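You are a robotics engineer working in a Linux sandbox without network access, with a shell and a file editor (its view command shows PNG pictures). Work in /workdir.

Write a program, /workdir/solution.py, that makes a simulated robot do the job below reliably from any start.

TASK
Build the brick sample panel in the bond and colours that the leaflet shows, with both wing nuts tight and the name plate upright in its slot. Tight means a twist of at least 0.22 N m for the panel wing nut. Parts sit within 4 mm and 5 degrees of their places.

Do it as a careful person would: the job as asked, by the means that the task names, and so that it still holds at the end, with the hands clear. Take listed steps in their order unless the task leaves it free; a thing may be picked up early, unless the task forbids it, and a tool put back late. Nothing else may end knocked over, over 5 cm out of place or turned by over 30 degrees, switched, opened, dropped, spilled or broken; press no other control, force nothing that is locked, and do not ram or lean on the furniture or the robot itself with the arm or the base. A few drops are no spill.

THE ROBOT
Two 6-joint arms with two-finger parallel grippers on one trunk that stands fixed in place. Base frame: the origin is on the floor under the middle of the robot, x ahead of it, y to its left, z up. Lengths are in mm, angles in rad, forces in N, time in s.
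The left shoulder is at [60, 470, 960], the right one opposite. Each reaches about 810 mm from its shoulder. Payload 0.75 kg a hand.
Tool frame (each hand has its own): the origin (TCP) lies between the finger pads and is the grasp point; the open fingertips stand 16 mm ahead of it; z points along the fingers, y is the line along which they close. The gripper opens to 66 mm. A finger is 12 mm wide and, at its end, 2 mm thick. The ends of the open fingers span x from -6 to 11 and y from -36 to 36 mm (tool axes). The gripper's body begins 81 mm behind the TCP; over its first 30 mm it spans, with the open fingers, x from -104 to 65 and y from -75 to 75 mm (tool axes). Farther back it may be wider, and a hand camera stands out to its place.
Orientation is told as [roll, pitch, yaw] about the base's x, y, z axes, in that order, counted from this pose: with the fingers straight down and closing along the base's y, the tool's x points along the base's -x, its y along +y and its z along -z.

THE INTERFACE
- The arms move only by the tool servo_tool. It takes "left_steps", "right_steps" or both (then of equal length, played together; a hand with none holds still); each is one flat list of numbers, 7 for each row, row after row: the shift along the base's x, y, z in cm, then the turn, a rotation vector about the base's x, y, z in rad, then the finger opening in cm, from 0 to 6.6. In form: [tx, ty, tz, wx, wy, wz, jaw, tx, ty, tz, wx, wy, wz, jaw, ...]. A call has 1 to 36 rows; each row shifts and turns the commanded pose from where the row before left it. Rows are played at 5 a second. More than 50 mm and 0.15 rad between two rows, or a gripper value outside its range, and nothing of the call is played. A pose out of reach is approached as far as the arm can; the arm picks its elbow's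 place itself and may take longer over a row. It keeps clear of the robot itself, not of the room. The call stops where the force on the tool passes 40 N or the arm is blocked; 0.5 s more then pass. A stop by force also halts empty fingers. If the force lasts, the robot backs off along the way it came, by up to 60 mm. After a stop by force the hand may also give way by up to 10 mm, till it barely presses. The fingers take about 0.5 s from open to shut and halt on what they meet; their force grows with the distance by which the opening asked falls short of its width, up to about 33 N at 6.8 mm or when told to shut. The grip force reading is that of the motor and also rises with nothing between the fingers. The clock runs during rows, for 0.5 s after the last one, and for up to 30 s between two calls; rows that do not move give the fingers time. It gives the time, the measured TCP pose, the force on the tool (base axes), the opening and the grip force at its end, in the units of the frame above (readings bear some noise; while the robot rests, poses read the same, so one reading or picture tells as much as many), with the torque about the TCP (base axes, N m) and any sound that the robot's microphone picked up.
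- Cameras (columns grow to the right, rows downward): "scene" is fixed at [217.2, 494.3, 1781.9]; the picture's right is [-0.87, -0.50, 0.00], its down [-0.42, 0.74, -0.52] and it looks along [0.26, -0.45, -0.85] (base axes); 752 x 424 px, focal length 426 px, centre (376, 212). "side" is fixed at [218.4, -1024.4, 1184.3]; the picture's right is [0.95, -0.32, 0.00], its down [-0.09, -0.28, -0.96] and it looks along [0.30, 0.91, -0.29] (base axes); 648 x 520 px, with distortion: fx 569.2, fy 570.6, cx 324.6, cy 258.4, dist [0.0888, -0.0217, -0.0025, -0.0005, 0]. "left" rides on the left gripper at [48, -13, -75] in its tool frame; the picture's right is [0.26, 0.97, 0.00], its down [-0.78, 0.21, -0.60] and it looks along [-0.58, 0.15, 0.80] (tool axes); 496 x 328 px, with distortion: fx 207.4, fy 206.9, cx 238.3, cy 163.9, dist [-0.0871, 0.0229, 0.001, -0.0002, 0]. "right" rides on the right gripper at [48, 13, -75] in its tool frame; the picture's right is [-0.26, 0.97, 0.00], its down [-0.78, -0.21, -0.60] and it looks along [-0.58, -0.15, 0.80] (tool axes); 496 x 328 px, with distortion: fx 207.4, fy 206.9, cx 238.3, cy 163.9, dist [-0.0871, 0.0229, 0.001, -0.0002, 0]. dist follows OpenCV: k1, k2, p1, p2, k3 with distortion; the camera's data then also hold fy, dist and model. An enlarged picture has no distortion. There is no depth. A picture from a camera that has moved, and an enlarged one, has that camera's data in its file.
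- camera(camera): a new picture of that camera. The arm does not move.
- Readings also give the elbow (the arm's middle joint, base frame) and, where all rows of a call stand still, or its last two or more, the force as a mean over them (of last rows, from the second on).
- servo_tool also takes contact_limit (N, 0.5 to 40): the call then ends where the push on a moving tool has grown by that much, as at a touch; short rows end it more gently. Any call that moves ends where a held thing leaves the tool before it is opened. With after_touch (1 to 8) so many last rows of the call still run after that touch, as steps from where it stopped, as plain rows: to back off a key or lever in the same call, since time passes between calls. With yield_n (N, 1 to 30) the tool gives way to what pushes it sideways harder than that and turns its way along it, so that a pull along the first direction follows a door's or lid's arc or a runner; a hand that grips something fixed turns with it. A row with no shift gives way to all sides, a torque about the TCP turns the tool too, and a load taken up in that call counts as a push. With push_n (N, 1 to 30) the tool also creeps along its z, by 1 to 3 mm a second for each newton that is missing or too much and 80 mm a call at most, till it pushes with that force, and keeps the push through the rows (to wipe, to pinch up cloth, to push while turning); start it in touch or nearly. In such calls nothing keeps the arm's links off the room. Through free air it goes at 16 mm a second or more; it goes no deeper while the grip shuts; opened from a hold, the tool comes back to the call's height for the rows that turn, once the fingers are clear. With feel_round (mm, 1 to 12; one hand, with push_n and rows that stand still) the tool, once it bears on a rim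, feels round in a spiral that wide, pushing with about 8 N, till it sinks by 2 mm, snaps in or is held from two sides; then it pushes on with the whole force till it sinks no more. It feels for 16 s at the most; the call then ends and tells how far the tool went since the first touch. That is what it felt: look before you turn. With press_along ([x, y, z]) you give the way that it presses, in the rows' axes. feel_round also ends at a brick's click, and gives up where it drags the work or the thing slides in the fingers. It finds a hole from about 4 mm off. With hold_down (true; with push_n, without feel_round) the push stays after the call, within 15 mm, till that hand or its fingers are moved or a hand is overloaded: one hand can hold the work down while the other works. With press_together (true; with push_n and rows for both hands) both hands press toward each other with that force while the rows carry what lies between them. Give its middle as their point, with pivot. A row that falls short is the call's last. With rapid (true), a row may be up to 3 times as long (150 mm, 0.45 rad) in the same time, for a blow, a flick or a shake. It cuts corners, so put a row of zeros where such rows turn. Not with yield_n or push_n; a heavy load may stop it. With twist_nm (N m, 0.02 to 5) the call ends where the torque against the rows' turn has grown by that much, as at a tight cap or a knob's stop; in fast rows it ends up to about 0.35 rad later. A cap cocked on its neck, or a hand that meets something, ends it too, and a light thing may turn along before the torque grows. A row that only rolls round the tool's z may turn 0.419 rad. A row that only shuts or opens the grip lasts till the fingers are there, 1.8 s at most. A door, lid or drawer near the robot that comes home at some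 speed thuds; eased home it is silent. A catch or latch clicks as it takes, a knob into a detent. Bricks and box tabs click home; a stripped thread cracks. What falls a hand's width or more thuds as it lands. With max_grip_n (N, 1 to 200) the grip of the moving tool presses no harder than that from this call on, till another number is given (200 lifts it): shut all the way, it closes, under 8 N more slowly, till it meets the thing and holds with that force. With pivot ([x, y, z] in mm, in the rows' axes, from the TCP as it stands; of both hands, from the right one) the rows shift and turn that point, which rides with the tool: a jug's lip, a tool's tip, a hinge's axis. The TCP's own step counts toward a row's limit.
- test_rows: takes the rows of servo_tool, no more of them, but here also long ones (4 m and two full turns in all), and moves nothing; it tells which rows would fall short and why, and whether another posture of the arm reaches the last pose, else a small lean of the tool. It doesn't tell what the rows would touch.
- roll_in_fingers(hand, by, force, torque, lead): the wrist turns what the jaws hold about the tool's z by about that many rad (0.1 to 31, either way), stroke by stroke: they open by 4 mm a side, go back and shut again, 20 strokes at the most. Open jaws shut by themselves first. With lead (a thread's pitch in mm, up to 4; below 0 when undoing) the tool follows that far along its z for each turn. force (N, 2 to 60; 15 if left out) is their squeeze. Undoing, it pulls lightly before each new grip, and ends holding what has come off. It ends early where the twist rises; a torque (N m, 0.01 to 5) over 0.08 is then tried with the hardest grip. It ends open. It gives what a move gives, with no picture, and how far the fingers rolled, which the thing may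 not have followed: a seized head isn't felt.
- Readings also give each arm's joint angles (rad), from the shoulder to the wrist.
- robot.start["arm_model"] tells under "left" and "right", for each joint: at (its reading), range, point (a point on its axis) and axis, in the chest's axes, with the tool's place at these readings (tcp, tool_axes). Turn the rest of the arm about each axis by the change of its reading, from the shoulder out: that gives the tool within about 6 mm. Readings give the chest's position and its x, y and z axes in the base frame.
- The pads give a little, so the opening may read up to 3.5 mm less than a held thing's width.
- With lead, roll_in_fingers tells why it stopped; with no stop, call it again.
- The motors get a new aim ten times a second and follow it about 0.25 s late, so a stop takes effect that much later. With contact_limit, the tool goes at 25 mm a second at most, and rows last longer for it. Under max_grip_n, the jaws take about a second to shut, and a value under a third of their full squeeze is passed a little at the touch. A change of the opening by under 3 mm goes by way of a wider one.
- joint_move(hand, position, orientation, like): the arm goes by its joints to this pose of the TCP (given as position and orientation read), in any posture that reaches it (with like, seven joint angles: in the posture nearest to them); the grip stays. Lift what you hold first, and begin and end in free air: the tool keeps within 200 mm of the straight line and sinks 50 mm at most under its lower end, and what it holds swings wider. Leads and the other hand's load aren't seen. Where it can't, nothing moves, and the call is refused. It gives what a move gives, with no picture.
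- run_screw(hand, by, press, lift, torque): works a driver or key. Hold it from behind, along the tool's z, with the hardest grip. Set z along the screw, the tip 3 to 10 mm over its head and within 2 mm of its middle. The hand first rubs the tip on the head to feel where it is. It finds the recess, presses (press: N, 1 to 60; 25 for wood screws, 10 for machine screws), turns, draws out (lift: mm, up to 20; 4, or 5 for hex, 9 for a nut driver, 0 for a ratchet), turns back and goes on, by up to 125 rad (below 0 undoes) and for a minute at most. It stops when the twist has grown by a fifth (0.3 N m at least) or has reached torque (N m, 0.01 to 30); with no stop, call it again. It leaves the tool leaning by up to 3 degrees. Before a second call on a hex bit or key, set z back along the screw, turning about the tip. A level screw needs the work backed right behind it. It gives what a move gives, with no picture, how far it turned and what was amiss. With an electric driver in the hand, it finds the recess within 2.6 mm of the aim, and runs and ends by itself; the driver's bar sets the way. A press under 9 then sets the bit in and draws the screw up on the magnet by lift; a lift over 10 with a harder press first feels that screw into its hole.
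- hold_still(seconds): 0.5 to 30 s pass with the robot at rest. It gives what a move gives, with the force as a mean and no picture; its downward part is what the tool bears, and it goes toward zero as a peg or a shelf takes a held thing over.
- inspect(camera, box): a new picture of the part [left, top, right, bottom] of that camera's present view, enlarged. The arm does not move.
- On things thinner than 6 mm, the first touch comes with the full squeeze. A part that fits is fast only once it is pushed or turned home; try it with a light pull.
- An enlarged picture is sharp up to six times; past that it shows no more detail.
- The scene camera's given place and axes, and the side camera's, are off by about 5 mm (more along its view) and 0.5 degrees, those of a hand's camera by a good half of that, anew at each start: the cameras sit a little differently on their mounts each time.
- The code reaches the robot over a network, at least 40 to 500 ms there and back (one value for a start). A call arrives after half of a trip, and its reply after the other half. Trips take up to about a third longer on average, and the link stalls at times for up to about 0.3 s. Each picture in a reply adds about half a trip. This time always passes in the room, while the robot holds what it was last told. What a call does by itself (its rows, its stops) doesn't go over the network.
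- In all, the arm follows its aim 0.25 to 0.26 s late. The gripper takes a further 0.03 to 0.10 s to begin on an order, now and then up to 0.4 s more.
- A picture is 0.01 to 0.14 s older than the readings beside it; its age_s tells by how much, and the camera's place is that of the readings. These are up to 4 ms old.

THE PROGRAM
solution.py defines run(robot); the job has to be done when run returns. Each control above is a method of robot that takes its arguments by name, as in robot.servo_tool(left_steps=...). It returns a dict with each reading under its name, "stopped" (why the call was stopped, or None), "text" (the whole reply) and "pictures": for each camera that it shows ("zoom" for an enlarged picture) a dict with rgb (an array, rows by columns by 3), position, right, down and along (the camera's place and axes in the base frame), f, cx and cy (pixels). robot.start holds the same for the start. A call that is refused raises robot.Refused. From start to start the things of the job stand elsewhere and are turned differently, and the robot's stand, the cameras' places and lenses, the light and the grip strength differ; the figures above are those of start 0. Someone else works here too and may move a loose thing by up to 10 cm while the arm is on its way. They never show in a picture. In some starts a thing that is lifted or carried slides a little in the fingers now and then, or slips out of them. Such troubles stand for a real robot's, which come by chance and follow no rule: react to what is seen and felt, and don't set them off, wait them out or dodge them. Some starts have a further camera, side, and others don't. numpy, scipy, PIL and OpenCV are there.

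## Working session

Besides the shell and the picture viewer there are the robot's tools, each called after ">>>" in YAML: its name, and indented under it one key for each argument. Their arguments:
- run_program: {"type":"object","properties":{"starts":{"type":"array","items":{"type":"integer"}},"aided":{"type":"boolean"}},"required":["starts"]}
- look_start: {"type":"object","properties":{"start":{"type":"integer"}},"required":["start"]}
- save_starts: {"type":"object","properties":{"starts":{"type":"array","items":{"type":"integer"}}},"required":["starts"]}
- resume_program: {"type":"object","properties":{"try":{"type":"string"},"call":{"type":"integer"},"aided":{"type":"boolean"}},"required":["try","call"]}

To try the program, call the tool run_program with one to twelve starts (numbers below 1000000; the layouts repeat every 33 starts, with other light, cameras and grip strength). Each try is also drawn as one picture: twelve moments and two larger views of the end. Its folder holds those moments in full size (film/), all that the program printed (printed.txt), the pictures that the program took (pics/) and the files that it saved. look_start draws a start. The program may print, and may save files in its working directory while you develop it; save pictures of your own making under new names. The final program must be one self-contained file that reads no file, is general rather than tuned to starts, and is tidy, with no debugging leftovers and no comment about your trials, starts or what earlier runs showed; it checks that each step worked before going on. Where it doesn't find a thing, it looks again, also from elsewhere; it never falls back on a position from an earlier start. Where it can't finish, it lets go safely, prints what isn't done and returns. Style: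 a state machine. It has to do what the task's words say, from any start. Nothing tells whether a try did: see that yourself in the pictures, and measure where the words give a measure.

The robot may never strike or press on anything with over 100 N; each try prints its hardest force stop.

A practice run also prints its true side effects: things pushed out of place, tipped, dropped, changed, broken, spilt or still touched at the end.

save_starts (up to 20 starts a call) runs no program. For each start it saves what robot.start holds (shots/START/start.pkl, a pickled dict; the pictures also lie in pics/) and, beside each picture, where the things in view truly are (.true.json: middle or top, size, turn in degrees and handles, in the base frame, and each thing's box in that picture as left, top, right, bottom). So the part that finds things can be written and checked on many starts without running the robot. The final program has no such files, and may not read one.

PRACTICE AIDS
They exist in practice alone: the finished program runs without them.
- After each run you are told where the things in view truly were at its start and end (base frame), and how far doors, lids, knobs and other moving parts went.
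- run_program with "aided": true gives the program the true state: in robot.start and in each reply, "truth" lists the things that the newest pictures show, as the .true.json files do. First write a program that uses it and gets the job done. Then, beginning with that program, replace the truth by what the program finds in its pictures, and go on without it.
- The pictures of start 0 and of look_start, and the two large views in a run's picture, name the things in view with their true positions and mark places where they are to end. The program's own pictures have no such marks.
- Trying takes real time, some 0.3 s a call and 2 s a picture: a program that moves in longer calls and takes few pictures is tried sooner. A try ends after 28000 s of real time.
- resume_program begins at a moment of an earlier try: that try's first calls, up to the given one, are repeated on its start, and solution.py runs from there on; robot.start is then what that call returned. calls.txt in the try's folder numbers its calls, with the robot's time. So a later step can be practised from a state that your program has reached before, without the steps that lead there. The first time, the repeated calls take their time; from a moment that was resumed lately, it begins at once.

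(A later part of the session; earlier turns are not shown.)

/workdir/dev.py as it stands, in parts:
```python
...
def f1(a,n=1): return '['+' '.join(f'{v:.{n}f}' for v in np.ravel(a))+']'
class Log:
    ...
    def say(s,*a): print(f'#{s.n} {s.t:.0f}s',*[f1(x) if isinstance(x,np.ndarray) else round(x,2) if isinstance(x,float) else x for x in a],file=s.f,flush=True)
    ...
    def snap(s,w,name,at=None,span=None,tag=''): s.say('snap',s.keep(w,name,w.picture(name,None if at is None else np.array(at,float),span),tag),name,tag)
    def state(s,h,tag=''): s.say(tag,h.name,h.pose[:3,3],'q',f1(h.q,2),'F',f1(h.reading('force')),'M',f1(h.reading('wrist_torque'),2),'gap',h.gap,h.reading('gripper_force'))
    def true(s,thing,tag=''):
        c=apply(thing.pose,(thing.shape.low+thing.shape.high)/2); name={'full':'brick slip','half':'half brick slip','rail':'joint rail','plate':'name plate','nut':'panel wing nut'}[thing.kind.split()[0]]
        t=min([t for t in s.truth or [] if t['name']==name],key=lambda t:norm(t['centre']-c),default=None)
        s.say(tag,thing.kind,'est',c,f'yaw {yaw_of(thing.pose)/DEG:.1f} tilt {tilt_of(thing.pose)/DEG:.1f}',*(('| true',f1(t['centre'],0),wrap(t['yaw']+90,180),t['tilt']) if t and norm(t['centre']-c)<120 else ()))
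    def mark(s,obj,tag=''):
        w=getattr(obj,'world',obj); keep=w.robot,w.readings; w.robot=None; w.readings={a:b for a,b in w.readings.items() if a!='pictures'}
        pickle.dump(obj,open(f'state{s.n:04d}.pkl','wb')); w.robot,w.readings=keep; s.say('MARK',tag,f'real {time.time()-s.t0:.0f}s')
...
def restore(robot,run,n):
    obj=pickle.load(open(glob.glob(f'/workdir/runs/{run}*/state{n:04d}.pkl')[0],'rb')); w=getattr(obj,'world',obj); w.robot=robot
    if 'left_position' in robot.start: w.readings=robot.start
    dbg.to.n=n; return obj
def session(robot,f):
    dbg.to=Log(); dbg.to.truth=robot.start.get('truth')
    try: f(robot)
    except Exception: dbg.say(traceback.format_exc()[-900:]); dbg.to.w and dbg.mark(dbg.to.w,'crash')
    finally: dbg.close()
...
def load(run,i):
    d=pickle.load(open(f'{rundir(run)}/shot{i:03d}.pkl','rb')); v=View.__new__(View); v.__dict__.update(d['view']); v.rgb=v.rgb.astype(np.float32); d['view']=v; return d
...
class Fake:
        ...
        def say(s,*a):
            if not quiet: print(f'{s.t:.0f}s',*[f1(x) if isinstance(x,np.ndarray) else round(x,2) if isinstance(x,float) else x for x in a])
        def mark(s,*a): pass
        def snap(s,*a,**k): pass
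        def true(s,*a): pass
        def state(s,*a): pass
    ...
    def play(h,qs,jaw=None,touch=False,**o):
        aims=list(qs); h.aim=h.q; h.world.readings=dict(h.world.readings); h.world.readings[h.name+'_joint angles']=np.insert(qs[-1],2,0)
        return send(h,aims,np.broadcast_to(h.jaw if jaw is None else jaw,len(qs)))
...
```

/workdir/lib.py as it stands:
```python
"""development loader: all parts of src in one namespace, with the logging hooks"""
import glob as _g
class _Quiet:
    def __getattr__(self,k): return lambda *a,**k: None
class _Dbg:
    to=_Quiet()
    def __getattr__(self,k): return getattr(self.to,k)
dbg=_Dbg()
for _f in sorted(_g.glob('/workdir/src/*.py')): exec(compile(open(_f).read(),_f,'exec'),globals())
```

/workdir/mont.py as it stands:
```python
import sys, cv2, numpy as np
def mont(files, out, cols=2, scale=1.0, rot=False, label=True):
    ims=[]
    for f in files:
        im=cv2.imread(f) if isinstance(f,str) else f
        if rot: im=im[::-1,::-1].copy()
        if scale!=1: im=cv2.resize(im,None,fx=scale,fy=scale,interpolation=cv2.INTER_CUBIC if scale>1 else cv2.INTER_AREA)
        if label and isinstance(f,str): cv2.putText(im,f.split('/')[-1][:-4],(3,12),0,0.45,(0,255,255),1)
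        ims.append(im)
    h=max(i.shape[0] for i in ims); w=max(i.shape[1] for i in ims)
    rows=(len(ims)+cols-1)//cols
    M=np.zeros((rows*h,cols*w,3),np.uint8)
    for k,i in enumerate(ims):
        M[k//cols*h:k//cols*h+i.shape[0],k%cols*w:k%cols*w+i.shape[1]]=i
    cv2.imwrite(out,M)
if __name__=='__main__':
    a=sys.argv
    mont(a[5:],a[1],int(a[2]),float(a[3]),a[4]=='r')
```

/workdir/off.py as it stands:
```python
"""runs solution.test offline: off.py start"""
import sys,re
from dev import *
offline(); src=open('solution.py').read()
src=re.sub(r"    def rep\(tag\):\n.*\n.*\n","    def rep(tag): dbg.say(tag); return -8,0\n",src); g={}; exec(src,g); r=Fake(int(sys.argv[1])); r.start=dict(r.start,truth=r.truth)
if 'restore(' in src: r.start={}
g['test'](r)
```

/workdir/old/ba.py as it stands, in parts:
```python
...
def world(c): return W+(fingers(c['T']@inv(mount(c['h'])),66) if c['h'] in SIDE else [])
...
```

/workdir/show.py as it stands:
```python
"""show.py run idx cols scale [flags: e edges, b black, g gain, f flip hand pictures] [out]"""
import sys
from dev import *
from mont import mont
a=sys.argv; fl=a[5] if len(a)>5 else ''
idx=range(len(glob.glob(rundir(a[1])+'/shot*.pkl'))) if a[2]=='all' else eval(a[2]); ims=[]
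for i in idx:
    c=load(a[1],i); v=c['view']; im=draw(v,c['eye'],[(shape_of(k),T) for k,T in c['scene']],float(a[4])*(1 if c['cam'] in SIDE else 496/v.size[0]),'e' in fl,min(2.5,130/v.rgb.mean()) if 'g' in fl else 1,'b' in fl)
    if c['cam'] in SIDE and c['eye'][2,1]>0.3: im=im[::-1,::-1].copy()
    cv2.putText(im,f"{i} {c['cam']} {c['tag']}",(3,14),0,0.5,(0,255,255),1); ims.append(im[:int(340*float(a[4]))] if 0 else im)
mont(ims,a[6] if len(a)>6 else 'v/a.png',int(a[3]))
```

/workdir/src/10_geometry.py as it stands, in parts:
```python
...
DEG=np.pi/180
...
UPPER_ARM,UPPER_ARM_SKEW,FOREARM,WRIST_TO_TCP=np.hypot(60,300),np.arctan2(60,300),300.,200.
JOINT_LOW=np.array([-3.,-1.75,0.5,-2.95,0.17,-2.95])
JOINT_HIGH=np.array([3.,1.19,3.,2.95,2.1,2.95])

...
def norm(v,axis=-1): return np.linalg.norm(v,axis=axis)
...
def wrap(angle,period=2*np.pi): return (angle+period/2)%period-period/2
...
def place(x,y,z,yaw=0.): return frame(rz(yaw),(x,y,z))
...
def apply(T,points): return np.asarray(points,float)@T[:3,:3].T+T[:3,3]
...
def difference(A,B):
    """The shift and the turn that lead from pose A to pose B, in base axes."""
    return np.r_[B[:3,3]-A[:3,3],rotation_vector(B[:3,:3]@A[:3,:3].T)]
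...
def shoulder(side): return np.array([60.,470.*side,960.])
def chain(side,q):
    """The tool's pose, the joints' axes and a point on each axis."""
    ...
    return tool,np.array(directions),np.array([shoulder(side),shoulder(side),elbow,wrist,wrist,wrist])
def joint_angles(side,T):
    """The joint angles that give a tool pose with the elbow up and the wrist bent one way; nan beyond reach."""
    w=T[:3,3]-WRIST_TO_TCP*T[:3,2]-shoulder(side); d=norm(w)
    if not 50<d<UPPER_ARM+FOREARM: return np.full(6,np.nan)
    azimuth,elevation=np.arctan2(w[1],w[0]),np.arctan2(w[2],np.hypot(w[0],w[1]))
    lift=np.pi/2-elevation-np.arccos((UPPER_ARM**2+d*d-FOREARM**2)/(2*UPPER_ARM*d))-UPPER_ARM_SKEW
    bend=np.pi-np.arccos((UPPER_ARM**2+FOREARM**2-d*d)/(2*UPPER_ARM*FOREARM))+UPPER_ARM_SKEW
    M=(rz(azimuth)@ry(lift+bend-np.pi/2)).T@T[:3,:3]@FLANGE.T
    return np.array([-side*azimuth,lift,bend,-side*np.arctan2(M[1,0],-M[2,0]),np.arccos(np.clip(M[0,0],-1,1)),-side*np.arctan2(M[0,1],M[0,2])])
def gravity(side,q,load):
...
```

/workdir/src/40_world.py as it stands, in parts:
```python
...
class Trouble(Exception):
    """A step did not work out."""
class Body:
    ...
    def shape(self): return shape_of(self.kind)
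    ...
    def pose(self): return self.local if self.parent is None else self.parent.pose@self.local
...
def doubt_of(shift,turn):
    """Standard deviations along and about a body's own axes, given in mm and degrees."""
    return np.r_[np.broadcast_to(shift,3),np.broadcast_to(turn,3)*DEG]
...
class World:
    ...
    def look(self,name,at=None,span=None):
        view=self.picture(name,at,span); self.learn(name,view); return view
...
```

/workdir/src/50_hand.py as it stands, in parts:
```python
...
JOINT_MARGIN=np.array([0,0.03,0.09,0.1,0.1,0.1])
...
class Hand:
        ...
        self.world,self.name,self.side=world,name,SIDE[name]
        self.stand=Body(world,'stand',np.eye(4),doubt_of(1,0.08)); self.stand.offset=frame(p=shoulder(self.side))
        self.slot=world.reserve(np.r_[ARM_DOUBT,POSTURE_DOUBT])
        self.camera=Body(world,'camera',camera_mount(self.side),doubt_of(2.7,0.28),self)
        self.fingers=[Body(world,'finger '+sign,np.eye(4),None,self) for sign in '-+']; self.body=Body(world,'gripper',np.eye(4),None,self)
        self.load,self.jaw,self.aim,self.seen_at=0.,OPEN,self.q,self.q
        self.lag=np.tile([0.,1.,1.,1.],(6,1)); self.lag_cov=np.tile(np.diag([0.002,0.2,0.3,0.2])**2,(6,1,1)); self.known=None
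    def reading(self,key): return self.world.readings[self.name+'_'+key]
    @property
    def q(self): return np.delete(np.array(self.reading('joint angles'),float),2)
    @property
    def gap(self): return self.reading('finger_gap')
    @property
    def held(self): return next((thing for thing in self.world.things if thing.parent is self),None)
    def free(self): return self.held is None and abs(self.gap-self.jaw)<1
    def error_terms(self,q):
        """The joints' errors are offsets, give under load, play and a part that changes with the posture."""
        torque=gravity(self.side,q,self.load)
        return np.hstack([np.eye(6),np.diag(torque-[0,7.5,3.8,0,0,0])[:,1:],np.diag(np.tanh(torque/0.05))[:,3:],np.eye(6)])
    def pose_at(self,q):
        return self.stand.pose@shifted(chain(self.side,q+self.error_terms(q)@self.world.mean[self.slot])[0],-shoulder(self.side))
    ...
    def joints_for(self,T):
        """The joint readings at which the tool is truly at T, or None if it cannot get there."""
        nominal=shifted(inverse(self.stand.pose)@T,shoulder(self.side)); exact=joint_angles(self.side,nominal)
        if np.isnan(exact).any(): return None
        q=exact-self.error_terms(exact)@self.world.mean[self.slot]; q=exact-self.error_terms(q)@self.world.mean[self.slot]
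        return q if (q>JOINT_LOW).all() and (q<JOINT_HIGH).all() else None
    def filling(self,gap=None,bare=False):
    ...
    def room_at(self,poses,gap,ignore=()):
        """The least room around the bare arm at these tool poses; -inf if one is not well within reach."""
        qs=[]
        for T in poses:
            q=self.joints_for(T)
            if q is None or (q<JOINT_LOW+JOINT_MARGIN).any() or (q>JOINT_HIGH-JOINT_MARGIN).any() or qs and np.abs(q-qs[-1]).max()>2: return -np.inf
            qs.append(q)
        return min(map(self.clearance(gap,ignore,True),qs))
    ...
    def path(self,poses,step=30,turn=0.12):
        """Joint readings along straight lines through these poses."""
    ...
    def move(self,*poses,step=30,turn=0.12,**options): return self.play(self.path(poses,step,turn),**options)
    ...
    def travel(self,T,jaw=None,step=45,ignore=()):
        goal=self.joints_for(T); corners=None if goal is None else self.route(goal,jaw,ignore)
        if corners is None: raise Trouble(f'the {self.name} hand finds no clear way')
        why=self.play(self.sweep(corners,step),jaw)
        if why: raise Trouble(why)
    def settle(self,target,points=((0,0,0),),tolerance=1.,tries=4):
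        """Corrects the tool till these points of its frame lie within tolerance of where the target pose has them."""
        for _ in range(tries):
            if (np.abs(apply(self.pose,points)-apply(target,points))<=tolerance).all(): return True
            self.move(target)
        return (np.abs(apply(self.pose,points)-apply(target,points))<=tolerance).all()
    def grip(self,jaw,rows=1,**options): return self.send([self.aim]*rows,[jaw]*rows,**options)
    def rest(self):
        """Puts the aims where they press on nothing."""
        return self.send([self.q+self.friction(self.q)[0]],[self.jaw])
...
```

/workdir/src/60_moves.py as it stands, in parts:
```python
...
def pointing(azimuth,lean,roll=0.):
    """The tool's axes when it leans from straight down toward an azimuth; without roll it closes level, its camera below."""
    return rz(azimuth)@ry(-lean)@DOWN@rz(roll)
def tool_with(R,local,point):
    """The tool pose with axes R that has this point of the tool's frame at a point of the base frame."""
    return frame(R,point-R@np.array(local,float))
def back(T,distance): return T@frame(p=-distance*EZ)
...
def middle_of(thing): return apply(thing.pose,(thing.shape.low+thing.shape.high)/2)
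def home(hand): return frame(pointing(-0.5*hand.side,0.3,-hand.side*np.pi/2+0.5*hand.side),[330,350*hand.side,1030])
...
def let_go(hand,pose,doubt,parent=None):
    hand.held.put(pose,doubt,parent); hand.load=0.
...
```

```bash
cd /workdir; python3 -c "
import pickle
s=pickle.load(open('shots/0/start.pkl','rb'))
m=s['arm_model']['right']
print(m['range'])
"; cat runs/013*/solution.py; grep -v look runs/013*/log.txt | cut -c1-220 | head -40; cat runs/028*/solution.py runs/029*/solution.py
```

```text
[[-3.05433, 3.05433], [-1.81514, 1.22173], [0.0, 0.0], [0.03491, 3.10669], [-3.05433, 3.05433], [-1.8326, 2.19911], [-3.05433, 3.05433]]
import sys; sys.path.insert(0,'/workdir')
from dev import *
def run(robot): session(robot,test)
def test(robot):
    w=restore(robot,'012',62); L,R=w.hands['left'],w.hands['right']; h=R; nut=h.held
    top=apply(w.base.pose,[0,-ROD_Y,ROD_TOP])
    def on_rod(az,dz):
        T=place(*(top+dz*EZ))@inverse(nut.local); return turned(T,rz(az-np.arctan2(T[1,2],T[0,2])),top)
    def rep(tag,look=True):
        dbg.state(h,tag); dbg.say('  nut',nut.pose[:3,3]-top)
        if look: dbg.snap(w,'left',top,70,tag); dbg.true(nut)
    for dz in (-1,-4,-7):
        h.move(on_rod(1.1,dz),step=3,touch=True); rep(f'down {dz}',dz!=-1)
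    for az in (0.7,0.2,-0.4):
        h.move(on_rod(az,-7),touch=True); rep(f'turn {az}')
    h.move(on_rod(-0.4,-1),step=3,touch=True); rep('ease',False)
    dbg.mark(w)
    h.move(on_rod(-0.4,6),step=3,touch=True); rep('pull')
#63 105s down -1 right [616.5 -225.5 1037.9] q [0.22 0.54 1.07 0.72 1.06 -1.06] F [4.0 0.9 1.3] M [-0.05 0.03 0.08] gap 14.7 32.9
#63 105s   nut [0.0 -0.5 -2.1]
#64 106s down -4 right [617.1 -225.0 1035.2] q [0.22 0.54 1.09 0.73 1.04 -1.07] F [0.5 0.3 3.1] M [-0.04 -0.01 0.04] gap 14.7 32.6
#64 106s   nut [0.7 0.2 -4.7]
#65 106s snap 0 left down -4
#65 106s  nut est [620.5 -218.3 1026.2] yaw -26.3 tilt 0.3 | true [620 -219 1025] -27.0 0
#66 108s down -7 right [617.1 -224.7 1034.8] q [0.22 0.54 1.09 0.73 1.04 -1.07] F [0.9 1.2 4.6] M [-0.05 -0.06 -0.12] gap 14.7 33.0
#66 108s   nut [0.7 0.5 -5.0]
#67 108s snap 1 left down -7
#67 108s  nut est [620.5 -218.0 1025.8] yaw -26.2 tilt 0.4 | true [620 -219 1025] -27.0 0
#68 110s turn 0.7 right [614.7 -222.7 1035.9] q [0.32 0.40 1.31 0.46 0.70 -0.58] F [12.7 4.4 0.1] M [0.11 0.12 0.04] gap 14.7 32.9
#68 110s   nut [0.6 0.8 -4.0]
#69 110s snap 2 left turn 0.7
#69 110s  nut est [620.4 -217.8 1026.9] yaw -49.1 tilt 0.7 | true [620 -218 1025] -50.0 0
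#70 113s turn 0.2 right [613.0 -219.7 1034.3] q [0.48 0.39 1.33 -0.32 0.66 0.51] F [-1.5 -1.7 -0.8] M [0.26 -0.07 0.07] gap 14.7 32.7
#70 113s   nut [0.5 0.5 -5.6]
#71 113s snap 3 left turn 0.2
#71 113s  nut est [620.3 -218.1 1025.3] yaw -77.9 tilt 0.8 | true [620 -218 1025] -78.0 0
#72 116s turn -0.4 right [613.3 -215.0 1034.3] q [0.62 0.61 0.96 -0.71 1.18 1.21] F [-3.1 -4.3 -0.6] M [0.22 -0.10 0.09] gap 14.7 32.3
#72 116s   nut [0.4 1.1 -5.6]
#73 116s snap 4 left turn -0.4
#73 116s  nut est [620.2 -217.6 1025.3] yaw -111.7 tilt 1.0 | true [620 -218 1024] 68.0 0
#74 117s ease right [613.1 -215.7 1034.6] q [0.62 0.62 0.94 -0.70 1.21 1.20] F [-5.2 -4.2 -4.4] M [0.16 -0.20 0.12] gap 14.7 32.8
#74 117s   nut [0.0 0.1 -5.3]
#74 117s MARK  real 26s
#75 119s pull right [612.2 -215.8 1036.3] q [0.62 0.62 0.93 -0.68 1.22 1.18] F [4.4 -0.5 -17.7] M [0.09 -0.20 0.13] gap 14.7 33.0
#75 119s   nut [-1.2 0.2 -3.9]
#76 119s snap 5 left pull
#76 119s  nut est [618.9 -218.5 1027.0] yaw -112.0 tilt 1.7 | true [620 -219 1024] 68.0 0
import sys; sys.path.insert(0,'/workdir')
from dev import *
def run(robot): session(robot,test)
def test(robot):
    w=restore(robot,'025',51); L,R=w.hands['left'],w.hands['right']
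    R.move(shifted(R.pose,[-30,0,60]))
    rail=min([t for t in w.things if t.kind=='rail'],key=lambda t:t.pose[0,3])
    grip=next(g for g in rail_grips(L,40) if L.room_at([rail.pose@g,back(rail.pose@g,75)],RAIL_JAW,[rail])>-2)
    pick(L,rail,grip,RAIL_JAW,RAIL_WIDTH,doubt_of((0.3,1.5,1),(1.5,1,0.5)))
    L.move(shifted(L.pose,75*EZ),step=20); dbg.state(L); w.look('left'); dbg.true(rail,'lifted')
    hand_over(L,rail,front_grip(20*DEG,-np.pi/2)); dbg.mark(w,'taken')
    tips=apply(w.base.pose,[[0,ROD_Y,ROD_TOP],[0,-ROD_Y,ROD_TOP]])
    at=lambda o:over_rods(w.base,np.array(o,float))@inverse(rail.local)
    watch(L,tips,tips[0]+[-150,70,70],room_needed(R,[R.pose]+[shifted(at([[0,0,10],[0,0,24]]),d) for d in ([0,0,0],[-60,0,0],[-120,0,-20])]))
    R.travel(at([[0,0,25],[0,0,39]]))
    for k in range(2):
        w.look('left',tips[0],130); w.look('right',tips[0],160); w.look('left',tips[1],160); w.look('scene',tips[1],150); dbg.true(rail); dbg.say('holes',hole_offsets(w.base,rail))
        R.settle(at([[0,0,6],[0,0,20]]),apply(rail.local,HOLES),0.8,3); dbg.say('holes',hole_offsets(w.base,rail)); dbg.state(R)
    dbg.mark(w,'hover')
import sys; sys.path.insert(0,'/workdir')
from dev import *
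def run(robot): session(robot,test)
def test(robot):
    w=restore(robot,'028',94); L,R=w.hands['left'],w.hands['right']; rail=R.held; free=rail.local
    tips=apply(w.base.pose,[[0,ROD_Y,ROD_TOP],[0,-ROD_Y,ROD_TOP]])
    at=lambda o:over_rods(w.base,np.array(o,float))@inverse(free)
    def look(k,tag):
        rail.loosen(doubt_of(0.3,(1,0.4,0.2))); w.look('left',tips[0],130)
        if k: w.look('scene',tips[1],150)
        o=hole_offsets(w.base,rail); dbg.say(tag,'holes',o,'hand says',apply(inverse(w.base.pose)@R.pose@free,HOLES)[:,2]-ROD_TOP,'gap',R.gap); return o
    for k,z in ((0,(-7,9)),(1,(-12,-9))):
        o=np.array([[0,0,z[0]],[0,0,z[1]]],float)
        for attempt in range(6):
            R.move(at(o),step=4,turn=0.02,touch=True); seen=look(k,f'down {k} {attempt}')
            if seen[k,2]<-3: break
            o[k,:2-k]-=seen[k,:2-k]
        else: return
    dbg.mark(w,'threaded')
    for z in (-40,-120,-(ROD_TOP-CHANNEL_FLOOR-SLIP_HEIGHT)+28):
        R.move(at([[0,0,z],[0,0,z]]),step=12,touch=True); dbg.state(R); rail.loosen(doubt_of(0.3,(1,0.4,0.2))); w.look('left'); dbg.true(rail); dbg.say('holes',hole_offsets(w.base,rail))
    dbg.mark(w,'low')
    R.grip(22); dbg.true(rail); p=R.pose; R.move(shifted(back(p,15),-3*EZ),shifted(back(p,45),-6*EZ),step=8,touch=True); let_go(R,w.base.pose@place(0,0,CHANNEL_FLOOR+SLIP_HEIGHT-LIP),doubt_of(1,1),w.base)
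    w.look('left'); w.look('right'); dbg.true(rail); dbg.say(rail.local); dbg.mark(w,'done')
```

```bash
cd /workdir; python3 - <<'E'
import re
p='src/10_geometry.py'; s=open(p).read()
s=s.replace('''def joint_angles(side,T):
    """The joint angles that give a tool pose with the elbow up and the wrist bent one way; nan beyond reach."""''','''def joint_angles(side,T,wrist):
    """The joint angles that give a tool pose with the elbow up and the wrist bent down (1) or up (-1); nan beyond reach."""''')
s=s.replace("-side*np.arctan2(M[1,0],-M[2,0]),np.arccos(np.clip(M[0,0],-1,1)),-side*np.arctan2(M[0,1],M[0,2])])","-side*np.arctan2(wrist*M[1,0],-wrist*M[2,0]),wrist*np.arccos(np.clip(M[0,0],-1,1)),-side*np.arctan2(wrist*M[0,1],wrist*M[0,2])])")
s=s.replace('''JOINT_LOW=np.array([-3.,-1.75,0.5,-2.95,0.17,-2.95])
JOINT_HIGH=np.array([3.,1.19,3.,2.95,2.1,2.95])''','''JOINT_LOW={1:np.array([-3.,-1.75,0.5,-2.95,0.17,-2.95]),-1:np.array([-3.,-1.75,0.5,-2.95,-1.75,-2.95])}
JOINT_HIGH={1:np.array([3.,1.19,3.,2.95,2.1,2.95]),-1:np.array([3.,1.19,3.,2.95,-0.17,2.95])}''')
open(p,'w').write(s)
p='src/50_hand.py'; s=open(p).read()
s=s.replace("exact=joint_angles(self.side,nominal)","exact=joint_angles(self.side,nominal,self.wrist)")
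s=s.replace("return q if (q>JOINT_LOW).all() and (q<JOINT_HIGH).all() else None","return q if self.allows(q) else None\n    def allows(self,q,margin=0): return (q>JOINT_LOW[self.wrist]+margin).all() and (q<JOINT_HIGH[self.wrist]-margin).all()")
s=s.replace("(q<JOINT_LOW+JOINT_MARGIN).any() or (q>JOINT_HIGH-JOINT_MARGIN).any()","not self.allows(q,JOINT_MARGIN)")
s=s.replace('''    @property
    def gap(self)''','''    @property
    def wrist(self): return 1 if self.reading('joint angles')[5]>0 else -1
    @property
    def gap(self)''')
open(p,'w').write(s)
E
cat > t1.py <<'E'
from dev import *
for side in (1,-1):
  for bx,by in ((670,-60),(620,-60),(620,-10)):
    foot=np.array([bx,by+side*ROD_Y,1030.]); d=foot-shoulder(side); az=np.arctan2(d[1],d[0])
    for lean in (75,82,90):
        out=[]
        for th in (-55,-45,-20,0,45,55):
            T=tool_with(pointing(az+th*DEG,lean*DEG),[3.6,0,-2],foot); q=joint_angles(side,T,-1); assert np.isnan(q).any() or norm(chain(side,q)[0]-T).max()<1e-3
            out.append(f1(q[1:],2))
        print(side,bx,by,lean,round(az/DEG),*[out[i] for i in (0,1,3)])
E
python3 t1.py
```

```text
1 670 -60 75 -28 [nan nan nan nan nan] [0.89 0.73 -1.84 -1.03 1.67] [0.58 1.31 -0.00 -0.06 0.00]
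1 670 -60 82 -28 [nan nan nan nan nan] [0.89 0.81 -1.65 -1.02 1.50] [0.59 1.37 0.00 -0.25 -0.00]
1 670 -60 90 -28 [1.15 0.40 -1.58 -1.23 1.59] [0.91 0.87 -1.45 -1.05 1.33] [0.62 1.42 0.00 -0.47 -0.00]
1 620 -60 75 -30 [0.82 0.86 -1.81 -1.22 1.54] [0.69 1.12 -1.74 -1.01 1.46] [0.44 1.55 0.00 -0.16 0.00]
1 620 -60 82 -30 [0.83 0.93 -1.65 -1.23 1.42] [0.70 1.17 -1.56 -1.03 1.30] [0.46 1.61 -0.00 -0.35 0.00]
1 620 -60 90 -30 [0.86 0.97 -1.49 -1.27 1.30] [0.73 1.21 -1.37 -1.09 1.15] [0.49 1.65 0.00 -0.57 -0.00]
1 620 -10 75 -26 [0.72 1.06 -1.78 -1.22 1.44] [0.60 1.27 -1.70 -1.01 1.38] [0.37 1.67 -0.00 -0.20 0.00]
1 620 -10 82 -26 [0.74 1.11 -1.63 -1.24 1.33] [0.62 1.32 -1.52 -1.05 1.23] [0.39 1.72 -0.00 -0.40 0.00]
1 620 -10 90 -26 [0.77 1.15 -1.47 -1.29 1.21] [0.66 1.35 -1.34 -1.12 1.08] [0.43 1.76 -0.00 -0.62 0.00]
-1 670 -60 75 18 [0.81 0.90 1.80 -1.22 -1.52] [0.67 1.14 1.73 -1.01 -1.45] [0.43 1.57 -0.00 -0.16 0.00]
-1 670 -60 82 18 [0.82 0.95 1.65 -1.23 -1.40] [0.69 1.19 1.55 -1.04 -1.29] [0.45 1.62 0.00 -0.36 -0.00]
-1 670 -60 90 18 [0.85 1.00 1.48 -1.27 -1.29] [0.72 1.23 1.36 -1.10 -1.14] [0.49 1.66 0.00 -0.58 -0.00]
-1 620 -60 75 20 [0.62 1.24 1.75 -1.22 -1.36] [0.51 1.42 1.66 -1.02 -1.30] [0.29 1.79 -0.00 -0.25 0.00]
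-1 620 -60 82 20 [0.64 1.28 1.61 -1.25 -1.24] [0.54 1.47 1.49 -1.07 -1.15] [0.31 1.84 0.00 -0.45 -0.00]
-1 620 -60 90 20 [0.68 1.32 1.45 -1.31 -1.13] [0.58 1.50 1.32 -1.15 -1.01] [0.36 1.88 -0.00 -0.67 0.00]
-1 620 -10 75 24 [0.69 1.12 1.77 -1.22 -1.41] [0.57 1.32 1.68 -1.01 -1.35] [0.34 1.71 0.00 -0.22 0.00]
-1 620 -10 82 24 [0.70 1.17 1.62 -1.24 -1.30] [0.59 1.37 1.51 -1.05 -1.20] [0.37 1.76 0.00 -0.41 -0.00]
-1 620 -10 90 24 [0.74 1.20 1.46 -1.29 -1.19] [0.63 1.40 1.33 -1.13 -1.06] [0.41 1.80 0.00 -0.63 -0.00]
```

```bash
cd /workdir; cat > src/76_nuts.py <<'E'
# A wing nut. No wrist gets above the rods, so a level hand swings round the rod, a quarter turn at a time,
# with the wings in turn along its fingers and across them.
SWING_LEAN,SWING,SWING_JAW=87*DEG,45*DEG,58.
def bend_wrist(hand,way,jaw):
    """Takes the wrist through its straight posture, in the free air near the hand's home."""
    if hand.wrist!=way:
        q=np.array([0.25,-0.25,2.05,0,0.3*hand.wrist,0]); hand.travel(hand.pose_at(q),jaw)
        hand.play(list(np.linspace(hand.q,hand.q*[1,1,1,1,-1,1],5)[1:]))
    if hand.wrist!=way: raise Trouble(f'the {hand.name} wrist does not bend over')
def rod_foot(hand): return apply(hand.world.base.pose,[0,hand.side*ROD_Y,0])
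def facing(hand):
    d=rod_foot(hand)-shoulder(hand.side); return np.arctan2(d[1],d[0])
def at_wings(hand,swing,height):
    """The level tool round a nut whose underside is at this height."""
    return tool_with(pointing(facing(hand)+swing,SWING_LEAN),[FINGERTIP[0],0,-2],np.r_[rod_foot(hand)[:2],height+20])
E
cat > solution.py <<'E'
import sys; sys.path.insert(0,'/workdir')
from dev import *
def run(robot): session(robot,test)
def test(robot):
    w=restore(robot,'013',74); L,R=w.hands['left'],w.hands['right']; h=R
    for a in (L,R): a.lag=np.tile([0.,1.,1.,1.],(6,1)); a.lag_cov=np.tile(np.diag([0.002,0.2,0.3,0.2])**2,(6,1,1))
    nut=h.held; p=nut.pose; let_go(h,p,doubt_of(1,(1,1,10)),w.base); h.rest(); h.grip(40); h.move(back(h.pose,45))
    def truth():
        t=[t for t in dbg.truth or [] if 'nut' in t['name']]; return t[0] if t else dict(yaw=0,centre=[0,0,1024])
    def rep(tag):
        nut.put(place(*rod_foot(h)[:2],nut.pose[2,3],(truth()['yaw']+90)*DEG),doubt_of((0.2,0.2,1),(0.3,0.3,40 if 0 else 3)),w.base); dbg.snap(w,'left',middle_of(nut),70,tag)
        nut.put(place(*rod_foot(h)[:2],nut.pose[2,3],(truth()['yaw']+90)*DEG),doubt_of((0.2,0.2,1),(0.3,0.3,3)),w.base); w.look('right'); dbg.true(nut,tag)
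    bend_wrist(h,-1,SWING_JAW); dbg.state(h,'bent'); z=p[2,3]
    h.travel(back(at_wings(h,0,z+5),60),SWING_JAW); rep('before'); h.move(at_wings(h,0,z)); rep('in'); h.settle(at_wings(h,0,z)); dbg.mark(w,'in')
    def arc(a,b,dz=0): return [at_wings(h,s,z+dz) for s in np.linspace(a,b,int(abs(b-a)/0.12)+2)[1:]]
    now=0
    for stroke in range(9):
        start=wrap(truth()['yaw']*DEG-facing(h)-25*DEG,np.pi/2)+25*DEG; start=min(start,SWING)
        h.play([h.joints_for(T) for T in arc(now,start)],SWING_JAW); dbg.say('miss',difference(at_wings(h,start,z),h.pose)[:3])
        h.grip(0); dbg.state(h,f'shut at {start/DEG:.0f}')
        why=h.play([h.joints_for(T) for T in arc(start,-SWING,-2)],touch=True); now=-SWING; dbg.state(h,why); dbg.say('miss',difference(at_wings(h,now,z),h.pose)*[1,1,1,57,57,57])
        h.grip(SWING_JAW); rep(f'stroke {stroke}'); z=nut.pose[2,3]
E
python3 off.py 2 2>&1 | tail -5
```

```text
79s miss [-0.0 -0.0 -2.0 -0.0 0.0 -0.0]
80s stroke 7
83s miss [-0.0 0.0 0.0]
88s miss [-0.0 -0.0 -2.0 -0.0 0.0 -0.0]
89s stroke 8
```

>>> resume_program:
  try: "013_start2"
  call: 74
  aided: true

```text
start 2: the program ran to its end; ended at 233 s after 66 calls; force stops 0; side effects: none; picture: runs/036_start2/film.png
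truly, at the start (base frame, mm): brick slip middle [352.0, 398.0, 768.0], turned -87.0 degrees; brick slip middle [416.0, -374.0, 768.0], turned -92.0 degrees; joint rail middle [338.0, 28.0, 746.0], turned -91.0 degrees; half brick slip middle [525.0, 315.0, 768.0], turned -90.0 degrees; brick slip middle [338.0, -399.0, 768.0], turned -90.0 degrees; half brick slip middle [686.0, 216.0, 768.0], turned -94.0 degrees; joint rail middle [419.0, -7.0, 746.0], turned -91.0 degrees; brick slip middle [481.0, 333.0, 768.0], turned -91.0 degrees; brick slip middle [477.0, -387.0, 768.0], turned -93.0 degrees; joint rail middle [464.0, -10.0, 746.0], turned -90.0 degrees; half brick slip middle [538.0, -305.0, 768.0], turned -96.0 degrees; brick slip middle [443.0, 384.0, 768.0], turned -91.0 degrees; half brick slip middle [600.0, -342.0, 768.0], turned -78.0 degrees; joint rail middle [536.0, 22.0, 746.0], turned -88.0 degrees; name plate middle [640.0, 325.0, 768.0], turned -90.0 degrees; panel wing nut middle [608.0, -483.0, 751.0], turned -102.0 degrees
truly, at the end (base frame, mm): brick slip middle [352.0, 398.0, 768.0], turned -87.0 degrees; brick slip middle [416.0, -374.0, 768.0], turned -92.0 degrees; joint rail middle [338.0, 28.0, 746.0], turned -91.0 degrees; half brick slip middle [525.0, 315.0, 768.0], turned -90.0 degrees; brick slip middle [338.0, -399.0, 768.0], turned -90.0 degrees; half brick slip middle [686.0, 216.0, 768.0], turned -94.0 degrees; joint rail middle [419.0, -7.0, 746.0], turned -91.0 degrees; brick slip middle [481.0, 333.0, 768.0], turned -91.0 degrees; brick slip middle [477.0, -387.0, 768.0], turned -93.0 degrees; joint rail middle [464.0, -10.0, 746.0], turned -90.0 degrees; half brick slip middle [538.0, -305.0, 768.0], turned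 -96.0 degrees; brick slip middle [443.0, 384.0, 768.0], turned -91.0 degrees; half brick slip middle [600.0, -342.0, 768.0], turned -78.0 degrees; joint rail middle [536.0, 22.0, 746.0], turned -88.0 degrees; name plate middle [640.0, 325.0, 768.0], turned -90.0 degrees; panel wing nut middle [620.0, -218.0, 1022.0], turned 68.0 degrees
```

```bash
cd /workdir; ./lg 'snap|look' | head -60; ./lg | grep look | head -4; python3 show.py - "range(0,12)" 4 0.8 g
```

```text
/workdir/runs/036_start2
#79 127s bent right [518.2 -348.9 1211.5] q [0.25 -0.25 2.05 0.01 -0.30 -0.02] F [3.0 0.7 0.3] M [-0.06 0.07 -0.04] gap 57.6 0.0
#82 130s before nut est [619.9 -218.3 1024.8] yaw -111.4 tilt 0.0 | true [620 -218 1024] 68.0 0
#85 132s in nut est [619.9 -218.4 1024.5] yaw -111.6 tilt 0.0 | true [620 -218 1024] 68.0 0
#86 134s MARK in real 19s
#87 136s miss [1.0 -1.5 -0.1]
#88 138s shut at 44 right [620.6 -216.2 1037.0] q [0.13 0.61 1.40 -1.36 -1.07 1.15] F [-6.3 -2.0 0.9] M [0.02 -0.01 -0.13] gap 35.8 32.2
#89 142s TEXT ['right hand out of reach, approached as far as the arm can: row 14 (row 14: the arm would meet the other arm; short by 0.0 mm and 0.052 rad)']
#89 142s right hand out of reach, approached as far as the arm can right [621.4 -218.6 1034.7] q [0.69 0.59 1.44 1.37 -1.03 -1.03] F [-10.5 -2.9 -0.7] M [0.08 0.15 0.12] gap 35.8 32.8
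#89 142s miss [-0.5 0.5 -2.2 0.1 -0.0 3.1]
#92 143s stroke 0 nut est [619.8 -218.5 1024.1] yaw 162.6 tilt 0.1 | true [620 -218 1024] -18.0 0
#93 148s miss [1.9 2.0 11.4]
#94 149s shut at 45 right [622.2 -213.9 1047.8] q [0.13 0.61 1.36 -1.37 -1.09 1.19] F [-4.2 -1.2 0.4] M [0.08 -0.01 0.04] gap 0.0 22.5
#95 152s TEXT ['right hand out of reach, approached as far as the arm can: row 15 (row 15: the arm would meet the other arm; short by 0.0 mm and 0.07 rad)']
#95 152s right hand out of reach, approached as far as the arm can right [625.7 -221.9 1046.5] q [0.68 0.58 1.43 1.34 -1.02 -1.01] F [-4.3 -4.3 2.3] M [-0.03 0.01 0.14] gap 0.0 23.0
#95 152s miss [3.8 -2.9 10.4 -0.3 -1.6 3.7]
#98 154s stroke 1 nut est [619.8 -218.5 1024.1] yaw 84.2 tilt 0.1 | true [620 -218 1024] 83.0 0
#99 158s miss [-2.3 4.4 1.1]
#100 159s shut at 45 right [621.1 -214.6 1037.0] q [0.13 0.62 1.37 -1.39 -1.08 1.19] F [0.6 1.2 0.0] M [0.03 -0.01 -0.15] gap 34.9 32.7
#101 163s TEXT ['right hand out of reach, approached as far as the arm can: row 15 (row 15: the arm would meet the other arm; short by 0.0 mm and 0.07 rad)']
#101 163s right hand out of reach, approached as far as the arm can right [623.3 -219.2 1036.1] q [0.68 0.59 1.44 1.36 -1.02 -1.02] F [-1.8 -2.3 0.5] M [-0.08 -0.05 0.13] gap 35.0 33.1
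#101 163s miss [1.3 -0.1 0.0 -0.3 -0.1 3.8]
#104 164s stroke 2 nut est [619.9 -218.4 1024.1] yaw -6.7 tilt 0.1 | true [620 -219 1024] -7.0 0
#105 169s miss [0.1 0.3 4.7]
#106 170s shut at 45 right [620.4 -214.8 1041.7] q [0.13 0.61 1.37 -1.37 -1.09 1.18] F [-2.8 1.4 -0.4] M [0.13 -0.09 0.15] gap 3.1 32.9
#107 174s TEXT ['right hand out of reach, approached as far as the arm can: row 15 (row 15: the arm would meet the other arm; short by 0.0 mm and 0.07 rad)']
#107 174s right hand out of reach, approached as far as the arm can right [622.3 -218.8 1040.5] q [0.68 0.58 1.44 1.35 -1.03 -1.03] F [-3.9 -3.3 0.5] M [0.04 0.07 0.19] gap 2.8 33.1
#107 174s miss [0.4 0.3 4.4 -1.2 -0.6 3.6]
#110 176s stroke 3 nut est [620.0 -218.4 1023.8] yaw -106.5 tilt 0.0 | true [620 -219 1023] 73.0 0
#111 180s miss [2.1 -2.3 3.6]
#112 182s shut at 45 right [620.2 -214.3 1040.0] q [0.13 0.62 1.36 -1.38 -1.09 1.18] F [-4.0 -1.6 0.7] M [-0.12 0.10 -0.03] gap 36.0 33.4
#113 185s TEXT ['right hand out of reach, approached as far as the arm can: row 15 (row 15: the arm would meet the other arm; short by 0.0 mm and 0.07 rad)']
#113 185s right hand out of reach, approached as far as the arm can right [622.5 -219.0 1039.0] q [0.68 0.59 1.44 1.35 -1.04 -1.01] F [-12.3 -6.8 -0.2] M [0.09 0.07 0.17] gap 36.0 33.2
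#113 185s miss [0.5 0.1 3.2 -0.9 -1.2 3.3]
#116 186s stroke 4 nut est [619.9 -218.4 1023.4] yaw 164.0 tilt 0.1 | true [620 -218 1023] -16.0 0
#117 191s miss [2.1 -0.3 1.7]
#118 192s shut at 45 right [620.6 -214.2 1035.8] q [0.12 0.63 1.35 -1.39 -1.10 1.17] F [-7.4 -1.3 1.5] M [-0.13 0.13 -0.14] gap 2.7 33.1
#119 196s TEXT ['right hand out of reach, approached as far as the arm can: row 15 (row 15: the arm would meet the other arm; short by 0.0 mm and 0.052 rad)', 'the right wrist leant on something, up to 5 N']
#119 196s right hand out of reach, approached as far as the arm can right [622.4 -219.0 1034.9] q [0.68 0.59 1.44 1.36 -1.03 -1.03] F [-12.3 -4.5 -0.2] M [0.25 0.37 0.13] gap 2.6 32.9
#119 196s miss [0.4 0.1 -0.4 -1.3 -0.0 3.3]
#122 198s stroke 5 nut est [620.0 -218.4 1023.4] yaw 71.4 tilt 0.0 | true [620 -218 1023] 71.0 0
#123 202s miss [2.2 -1.7 4.4]
#124 204s shut at 45 right [619.8 -213.6 1039.3] q [0.13 0.62 1.36 -1.38 -1.10 1.17] F [-10.7 -2.5 1.3] M [-0.08 0.10 -0.22] gap 35.6 33.1
#125 208s TEXT ['right hand out of reach, approached as far as the arm can: row 15 (row 15: the arm would meet the other arm; short by 0.0 mm and 0.052 rad)']
#125 208s right hand out of reach, approached as far as the arm can right [622.8 -218.8 1038.2] q [0.68 0.59 1.43 1.36 -1.03 -1.05] F [-11.2 -5.9 0.9] M [0.17 0.22 0.29] gap 35.8 32.7
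#125 208s miss [0.8 0.3 2.8 -2.1 -0.2 3.2]
#128 209s stroke 6 nut est [619.9 -218.4 1022.9] yaw -19.3 tilt 0.1 | true [620 -218 1022] -19.0 0
#129 214s miss [-0.2 -0.1 0.3]
#130 215s shut at 45 right [620.3 -215.3 1036.4] q [0.12 0.62 1.37 -1.38 -1.09 1.16] F [-3.6 -0.6 1.0] M [0.03 -0.03 -0.15] gap 2.8 33.0
#131 219s TEXT ['the right wrist leant on something, up to 8 N']
#131 219s None right [621.3 -218.1 1034.6] q [0.69 0.60 1.44 1.36 -1.04 -1.03] F [-13.2 -3.5 1.7] M [0.16 0.21 0.12] gap 2.8 32.8
#131 219s miss [-0.7 1.0 -0.3 -1.8 -0.4 3.1]
#132 220s TEXT ['the right wrist leant on something, up to 4 N']
#134 220s stroke 7 nut est [620.0 -218.4 1023.0] yaw -107.9 tilt 0.0 | true [620 -218 1022] 72.0 0
#135 225s miss [0.6 -0.8 1.4]
#136 227s shut at 45 right [619.7 -214.8 1036.3] q [0.12 0.65 1.31 -1.42 -1.15 1.21] F [-6.2 -0.5 0.8] M [0.05 0.01 -0.12] gap 35.6 33.1
#137 231s None right [621.7 -219.2 1035.8] q [0.68 0.59 1.45 1.35 -1.02 -1.03] F [-6.8 -2.3 0.6] M [0.18 0.02 0.09] gap 35.7 32.4
#137 231s miss [-0.3 -0.1 0.8 -1.8 -0.2 3.8]
#140 232s stroke 8 nut est [619.9 -218.4 1022.4] yaw 158.4 tilt 0.1 | true [620 -218 1022] -22.0 0
#82 130s look 1 right q0.57 n84 x0.5 hand[0.0 -0.4 0.0][0.0 -0.0 -0.1]
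#85 132s look 3 right q0.50 n81 x0.8 hand[-0.2 0.4 0.6][-0.0 -0.1 0.1]
#92 143s look 5 right q0.46 n87 x1.3 hand[-0.2 0.2 0.7][-0.4 -0.1 0.1]
#98 154s look 7 right q0.48 n80 x1.5 hand[-0.2 0.7 -0.1][-0.1 0.0 0.1]
```

View /workdir/v/a.png

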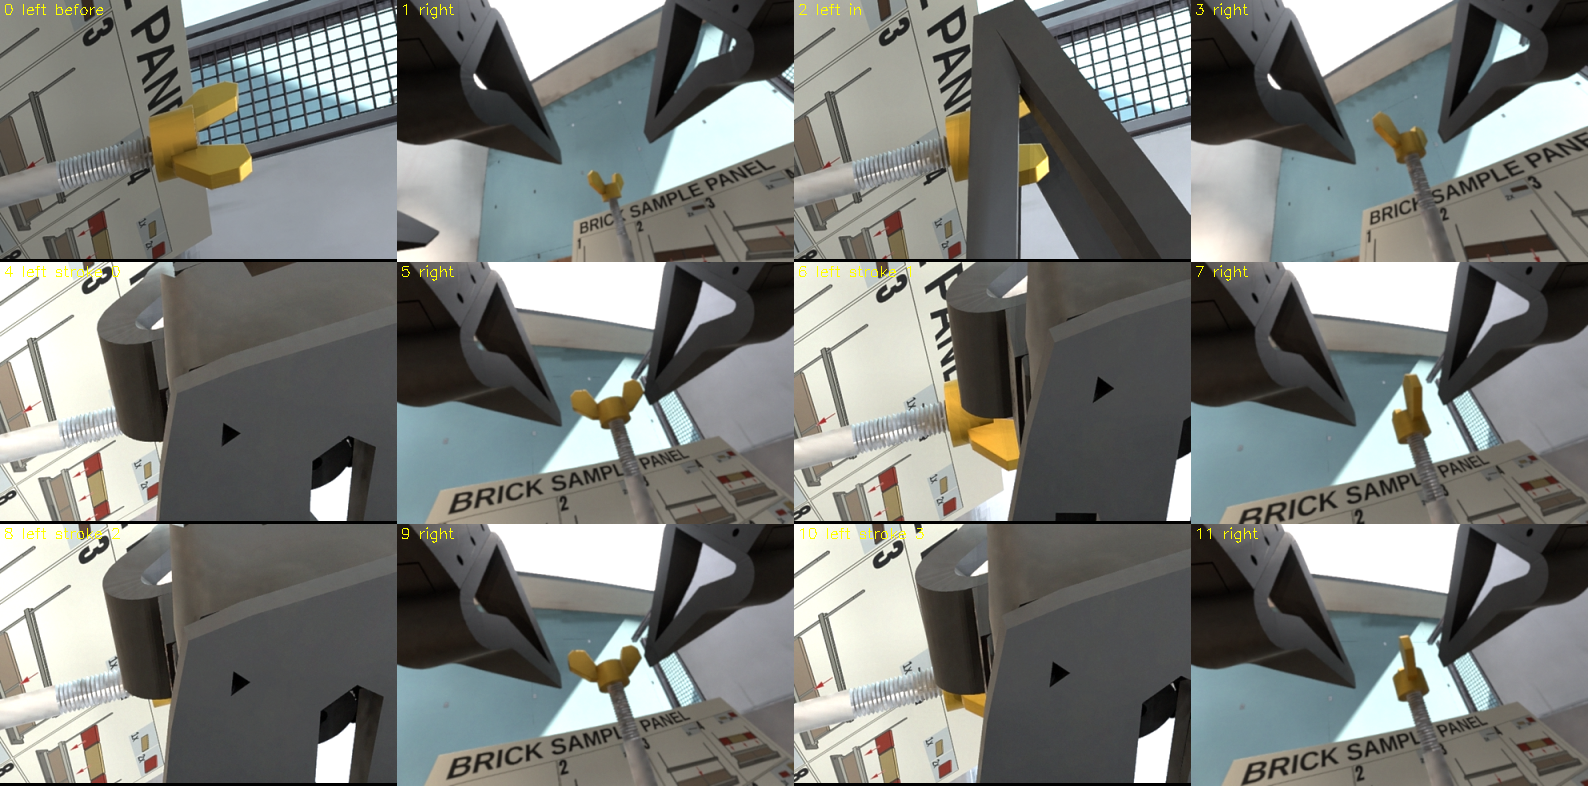

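```bash
cd /workdir; cat runs/025*/solution.py; grep -v look runs/025*/log.txt | cut -c1-170 | tail -22; python3 - <<'E'
import pickle,numpy as np
for n in list(range(20))+[33,34]:
    s=pickle.load(open(f'shots/{n}/start.pkl','rb')); p=s['pictures']
    print(n,s['chest position'],np.round(p['scene']['position']),np.round(p['scene']['along'],2),p['scene']['rgb'].shape[:2],round(p['scene']['f']),'side' in p and np.round(p['side']['position']),p['left']['rgb'].shape[:2],round(p['left']['f']))
E
```

```text
import sys; sys.path.insert(0,'/workdir')
from dev import *
def run(robot): session(robot,test)
def test(robot):
    w,L,R=begin(robot)
    for h,aside in ((L,4),(R,0)):
        y=h.side*(ROD_Y-4-FULL/2); seat=lambda:w.base.pose@place(0,y,CHANNEL_FLOOR)
        slip=max([t for t in w.things if t.kind=='full brown' and t.parent is None and t.pose[1,3]*h.side>0],key=lambda t:t.pose[0,3])
        grip=[g for g in grips_to_lay(h,seat()) if h.room_at([slip.pose@g,back(slip.pose@g,75)],SLIP_JAW,[slip])>2][0]; dbg.say('grip z',grip[:3,2],grip[:3,0])
        pick(h,slip,grip,SLIP_JAW,SLIP_THICK,doubt_of((0.3,1,1),(1,0.7,0.7)))
        h.move(shifted(h.pose,75*EZ),step=20); dbg.mark(w,'lifted')
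        lay(h,seat,h.side,aside); dbg.mark(w,'laid')
#26 34s MARK laid real 67s
#26 34s grip z [0.0 0.3 -0.9] [-0.0 0.9 0.3]
#28 40s seen full brown est [507.9 -458.1 768.5] yaw 5.1 tilt 0.0 | true [508 -458 768] 5.0 0
#32 44s above right [509.0 -478.6 826.8] q [-0.16 0.58 1.57 0.37 1.13 1.08] F [-5.8 0.3 1.0] M [-0.06 -0.12 -0.02] gap 34.0 0.0
#33 46s miss [1.1 0.1 0.7]
#34 47s shut right [509.3 -467.0 795.4] q [-0.14 0.63 1.60 0.39 1.05 1.07] F [1.3 -1.6 7.4] M [0.08 0.12 0.05] gap 19.8 32.8
#35 49s MARK lifted real 89s
#35 49s lean 16.0 19.0 8.0
#39 59s hover full brown est [660.2 -161.7 858.6] yaw 0.0 tilt 18.8 | true [660 -162 859] 0.0 19
#39 59s edge [-9.8 -99.8 73.3 -10.1 103.2 75.4]
#43 63s low full brown est [662.1 -162.4 789.2] yaw -0.1 tilt 15.8 | true [662 -163 789] 0.0 16
#43 63s edge [-9.7 -100.8 5.2 -9.5 102.2 5.1]
#43 63s  right [655.0 -170.5 814.7] q [0.41 1.12 0.59 0.23 1.07 1.80] F [-4.6 -2.2 -2.8] M [-0.05 0.01 -0.01] gap 19.8 32.8
#44 65s None right [653.4 -170.6 807.3] q [0.41 1.10 0.65 0.24 1.01 1.77] F [12.9 5.5 -5.2] M [-0.14 0.11 0.04] gap 19.8 33.1
#46 65s landed full brown est [661.6 -162.2 784.0] yaw 0.3 tilt 16.6 | true [662 -163 784] 0.0 17
#46 65s edge [-9.1 -100.5 -0.5 -10.4 102.5 0.4]
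#47 68s miss [0.6 0.4 -2.9]
#48 68s snap 25 left 
#48 68s raised full brown est [669.8 -163.0 782.4] yaw -0.0 tilt 0.1 | true [670 -163 782] 0.0 0
#51 70s stood full brown est [669.9 -162.2 782.9] yaw 0.1 tilt 0.6 | true [670 -163 782] 0.0 0
#51 70s rel [0.4 0.8 0.5 -0.0 -0.6 0.1] 0.54
#51 70s MARK laid real 137s
0 [0.0, 0.0, 960.1] [ 217.  494. 1782.] [ 0.26 -0.45 -0.85] (424, 752) 426 [  218. -1024.  1184.] (328, 496) 207
1 [-0.0, -0.0, 959.9] [ 161.  629. 1666.] [ 0.34 -0.56 -0.75] (424, 752) 431 [ 234. -962. 1376.] (328, 496) 207
2 [-0.1, 0.0, 960.0] [  72.  493. 1830.] [ 0.33 -0.4  -0.86] (424, 752) 442 [-407. 1067. 1321.] (328, 496) 207
3 [0.2, -0.1, 959.9] [ 142.  790. 1564.] [ 0.33 -0.68 -0.65] (424, 752) 448 [  13. -950. 1170.] (328, 496) 207
4 [-0.1, -0.1, 960.1] [ 300. -727. 1721.] [ 0.19  0.54 -0.82] (424, 752) 425 [ 168.  862. 1296.] (328, 496) 207
5 [0.1, -0.0, 960.0] [ 772. -640. 1676.] [-0.3   0.51 -0.8 ] (424, 752) 402 [ -586. -1361.  1530.] (328, 496) 207
6 [-0.2, -0.1, 959.9] [-216. -994. 2322.] [ 0.34  0.5  -0.79] (424, 752) 582 [  64.  908. 1277.] (328, 496) 207
7 [-0.0, -0.1, 960.0] [ 760. -659. 1697.] [-0.3   0.53 -0.8 ] (424, 752) 418 [ 145. -986. 1264.] (328, 496) 207
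8 [-0.1, -0.0, 959.8] [ 808. -583. 1688.] [-0.34  0.49 -0.81] (424, 752) 412 [ 117. -925. 1176.] (328, 496) 207
9 [-0.2, 0.0, 959.8] [-276.  900. 2346.] [ 0.4  -0.46 -0.79] (424, 752) 582 [  98.  926. 1271.] (328, 496) 207
10 [-0.1, -0.1, 959.9] [ 315.  804. 1584.] [ 0.1  -0.71 -0.7 ] (424, 752) 426 [ 1.000e+00 -8.850e+02  1.284e+03] (328, 496) 207
11 [0.1, 0.1, 960.0] [ 165. -841. 1499.] [ 0.27  0.73 -0.63] (424, 752) 401 [-199. 1127. 1431.] (328, 496) 207
12 [-0.1, -0.1, 960.1] [ 288. -761. 1620.] [ 0.21  0.63 -0.75] (424, 752) 401 [  54.  853. 1361.] (328, 496) 207
13 [0.0, -0.2, 959.9] [  87.  773. 1566.] [ 0.38 -0.66 -0.65] (424, 752) 446 [ -72. 1632. 1460.] (328, 496) 207
14 [-0.0, 0.0, 959.9] [ 733.  476. 1814.] [-0.3  -0.35 -0.89] (424, 752) 478 [ 167.  985. 1164.] (328, 496) 207
15 [0.1, 0.0, 959.9] [ 212. -703. 1674.] [ 0.2   0.58 -0.79] (424, 752) 408 [  61.  865. 1352.] (328, 496) 207
16 [0.1, -0.0, 960.1] [ -19. -567. 1788.] [ 0.39  0.42 -0.82] (424, 752) 465 [ -352. -1151.  1396.] (328, 496) 207
17 [0.0, 0.1, 960.0] [   6. -537. 1733.] [ 0.42  0.44 -0.8 ] (424, 752) 460 [  81. -965. 1138.] (328, 496) 207
18 [0.0, -0.0, 960.0] [ 148. -817. 1513.] [ 0.28  0.71 -0.64] (424, 752) 404 [  35. 1680. 1297.] (328, 496) 207
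19 [-0.0, -0.1, 960.0] [ 117. -693. 1651.] [ 0.31  0.58 -0.75] (424, 752) 421 [  94.  852. 1331.] (328, 496) 207
33 [-0.1, -0.0, 960.0] [ 133. 1010. 1743.] [ 0.29 -0.72 -0.63] (424, 752) 582 [ -264. -1089.  1501.] (328, 496) 207
34 [0.0, 0.0, 959.9] [ 235. -912. 1478.] [ 0.31  0.74 -0.6 ] (424, 752) 415 [ -34.  808. 1186.] (328, 496) 207
```

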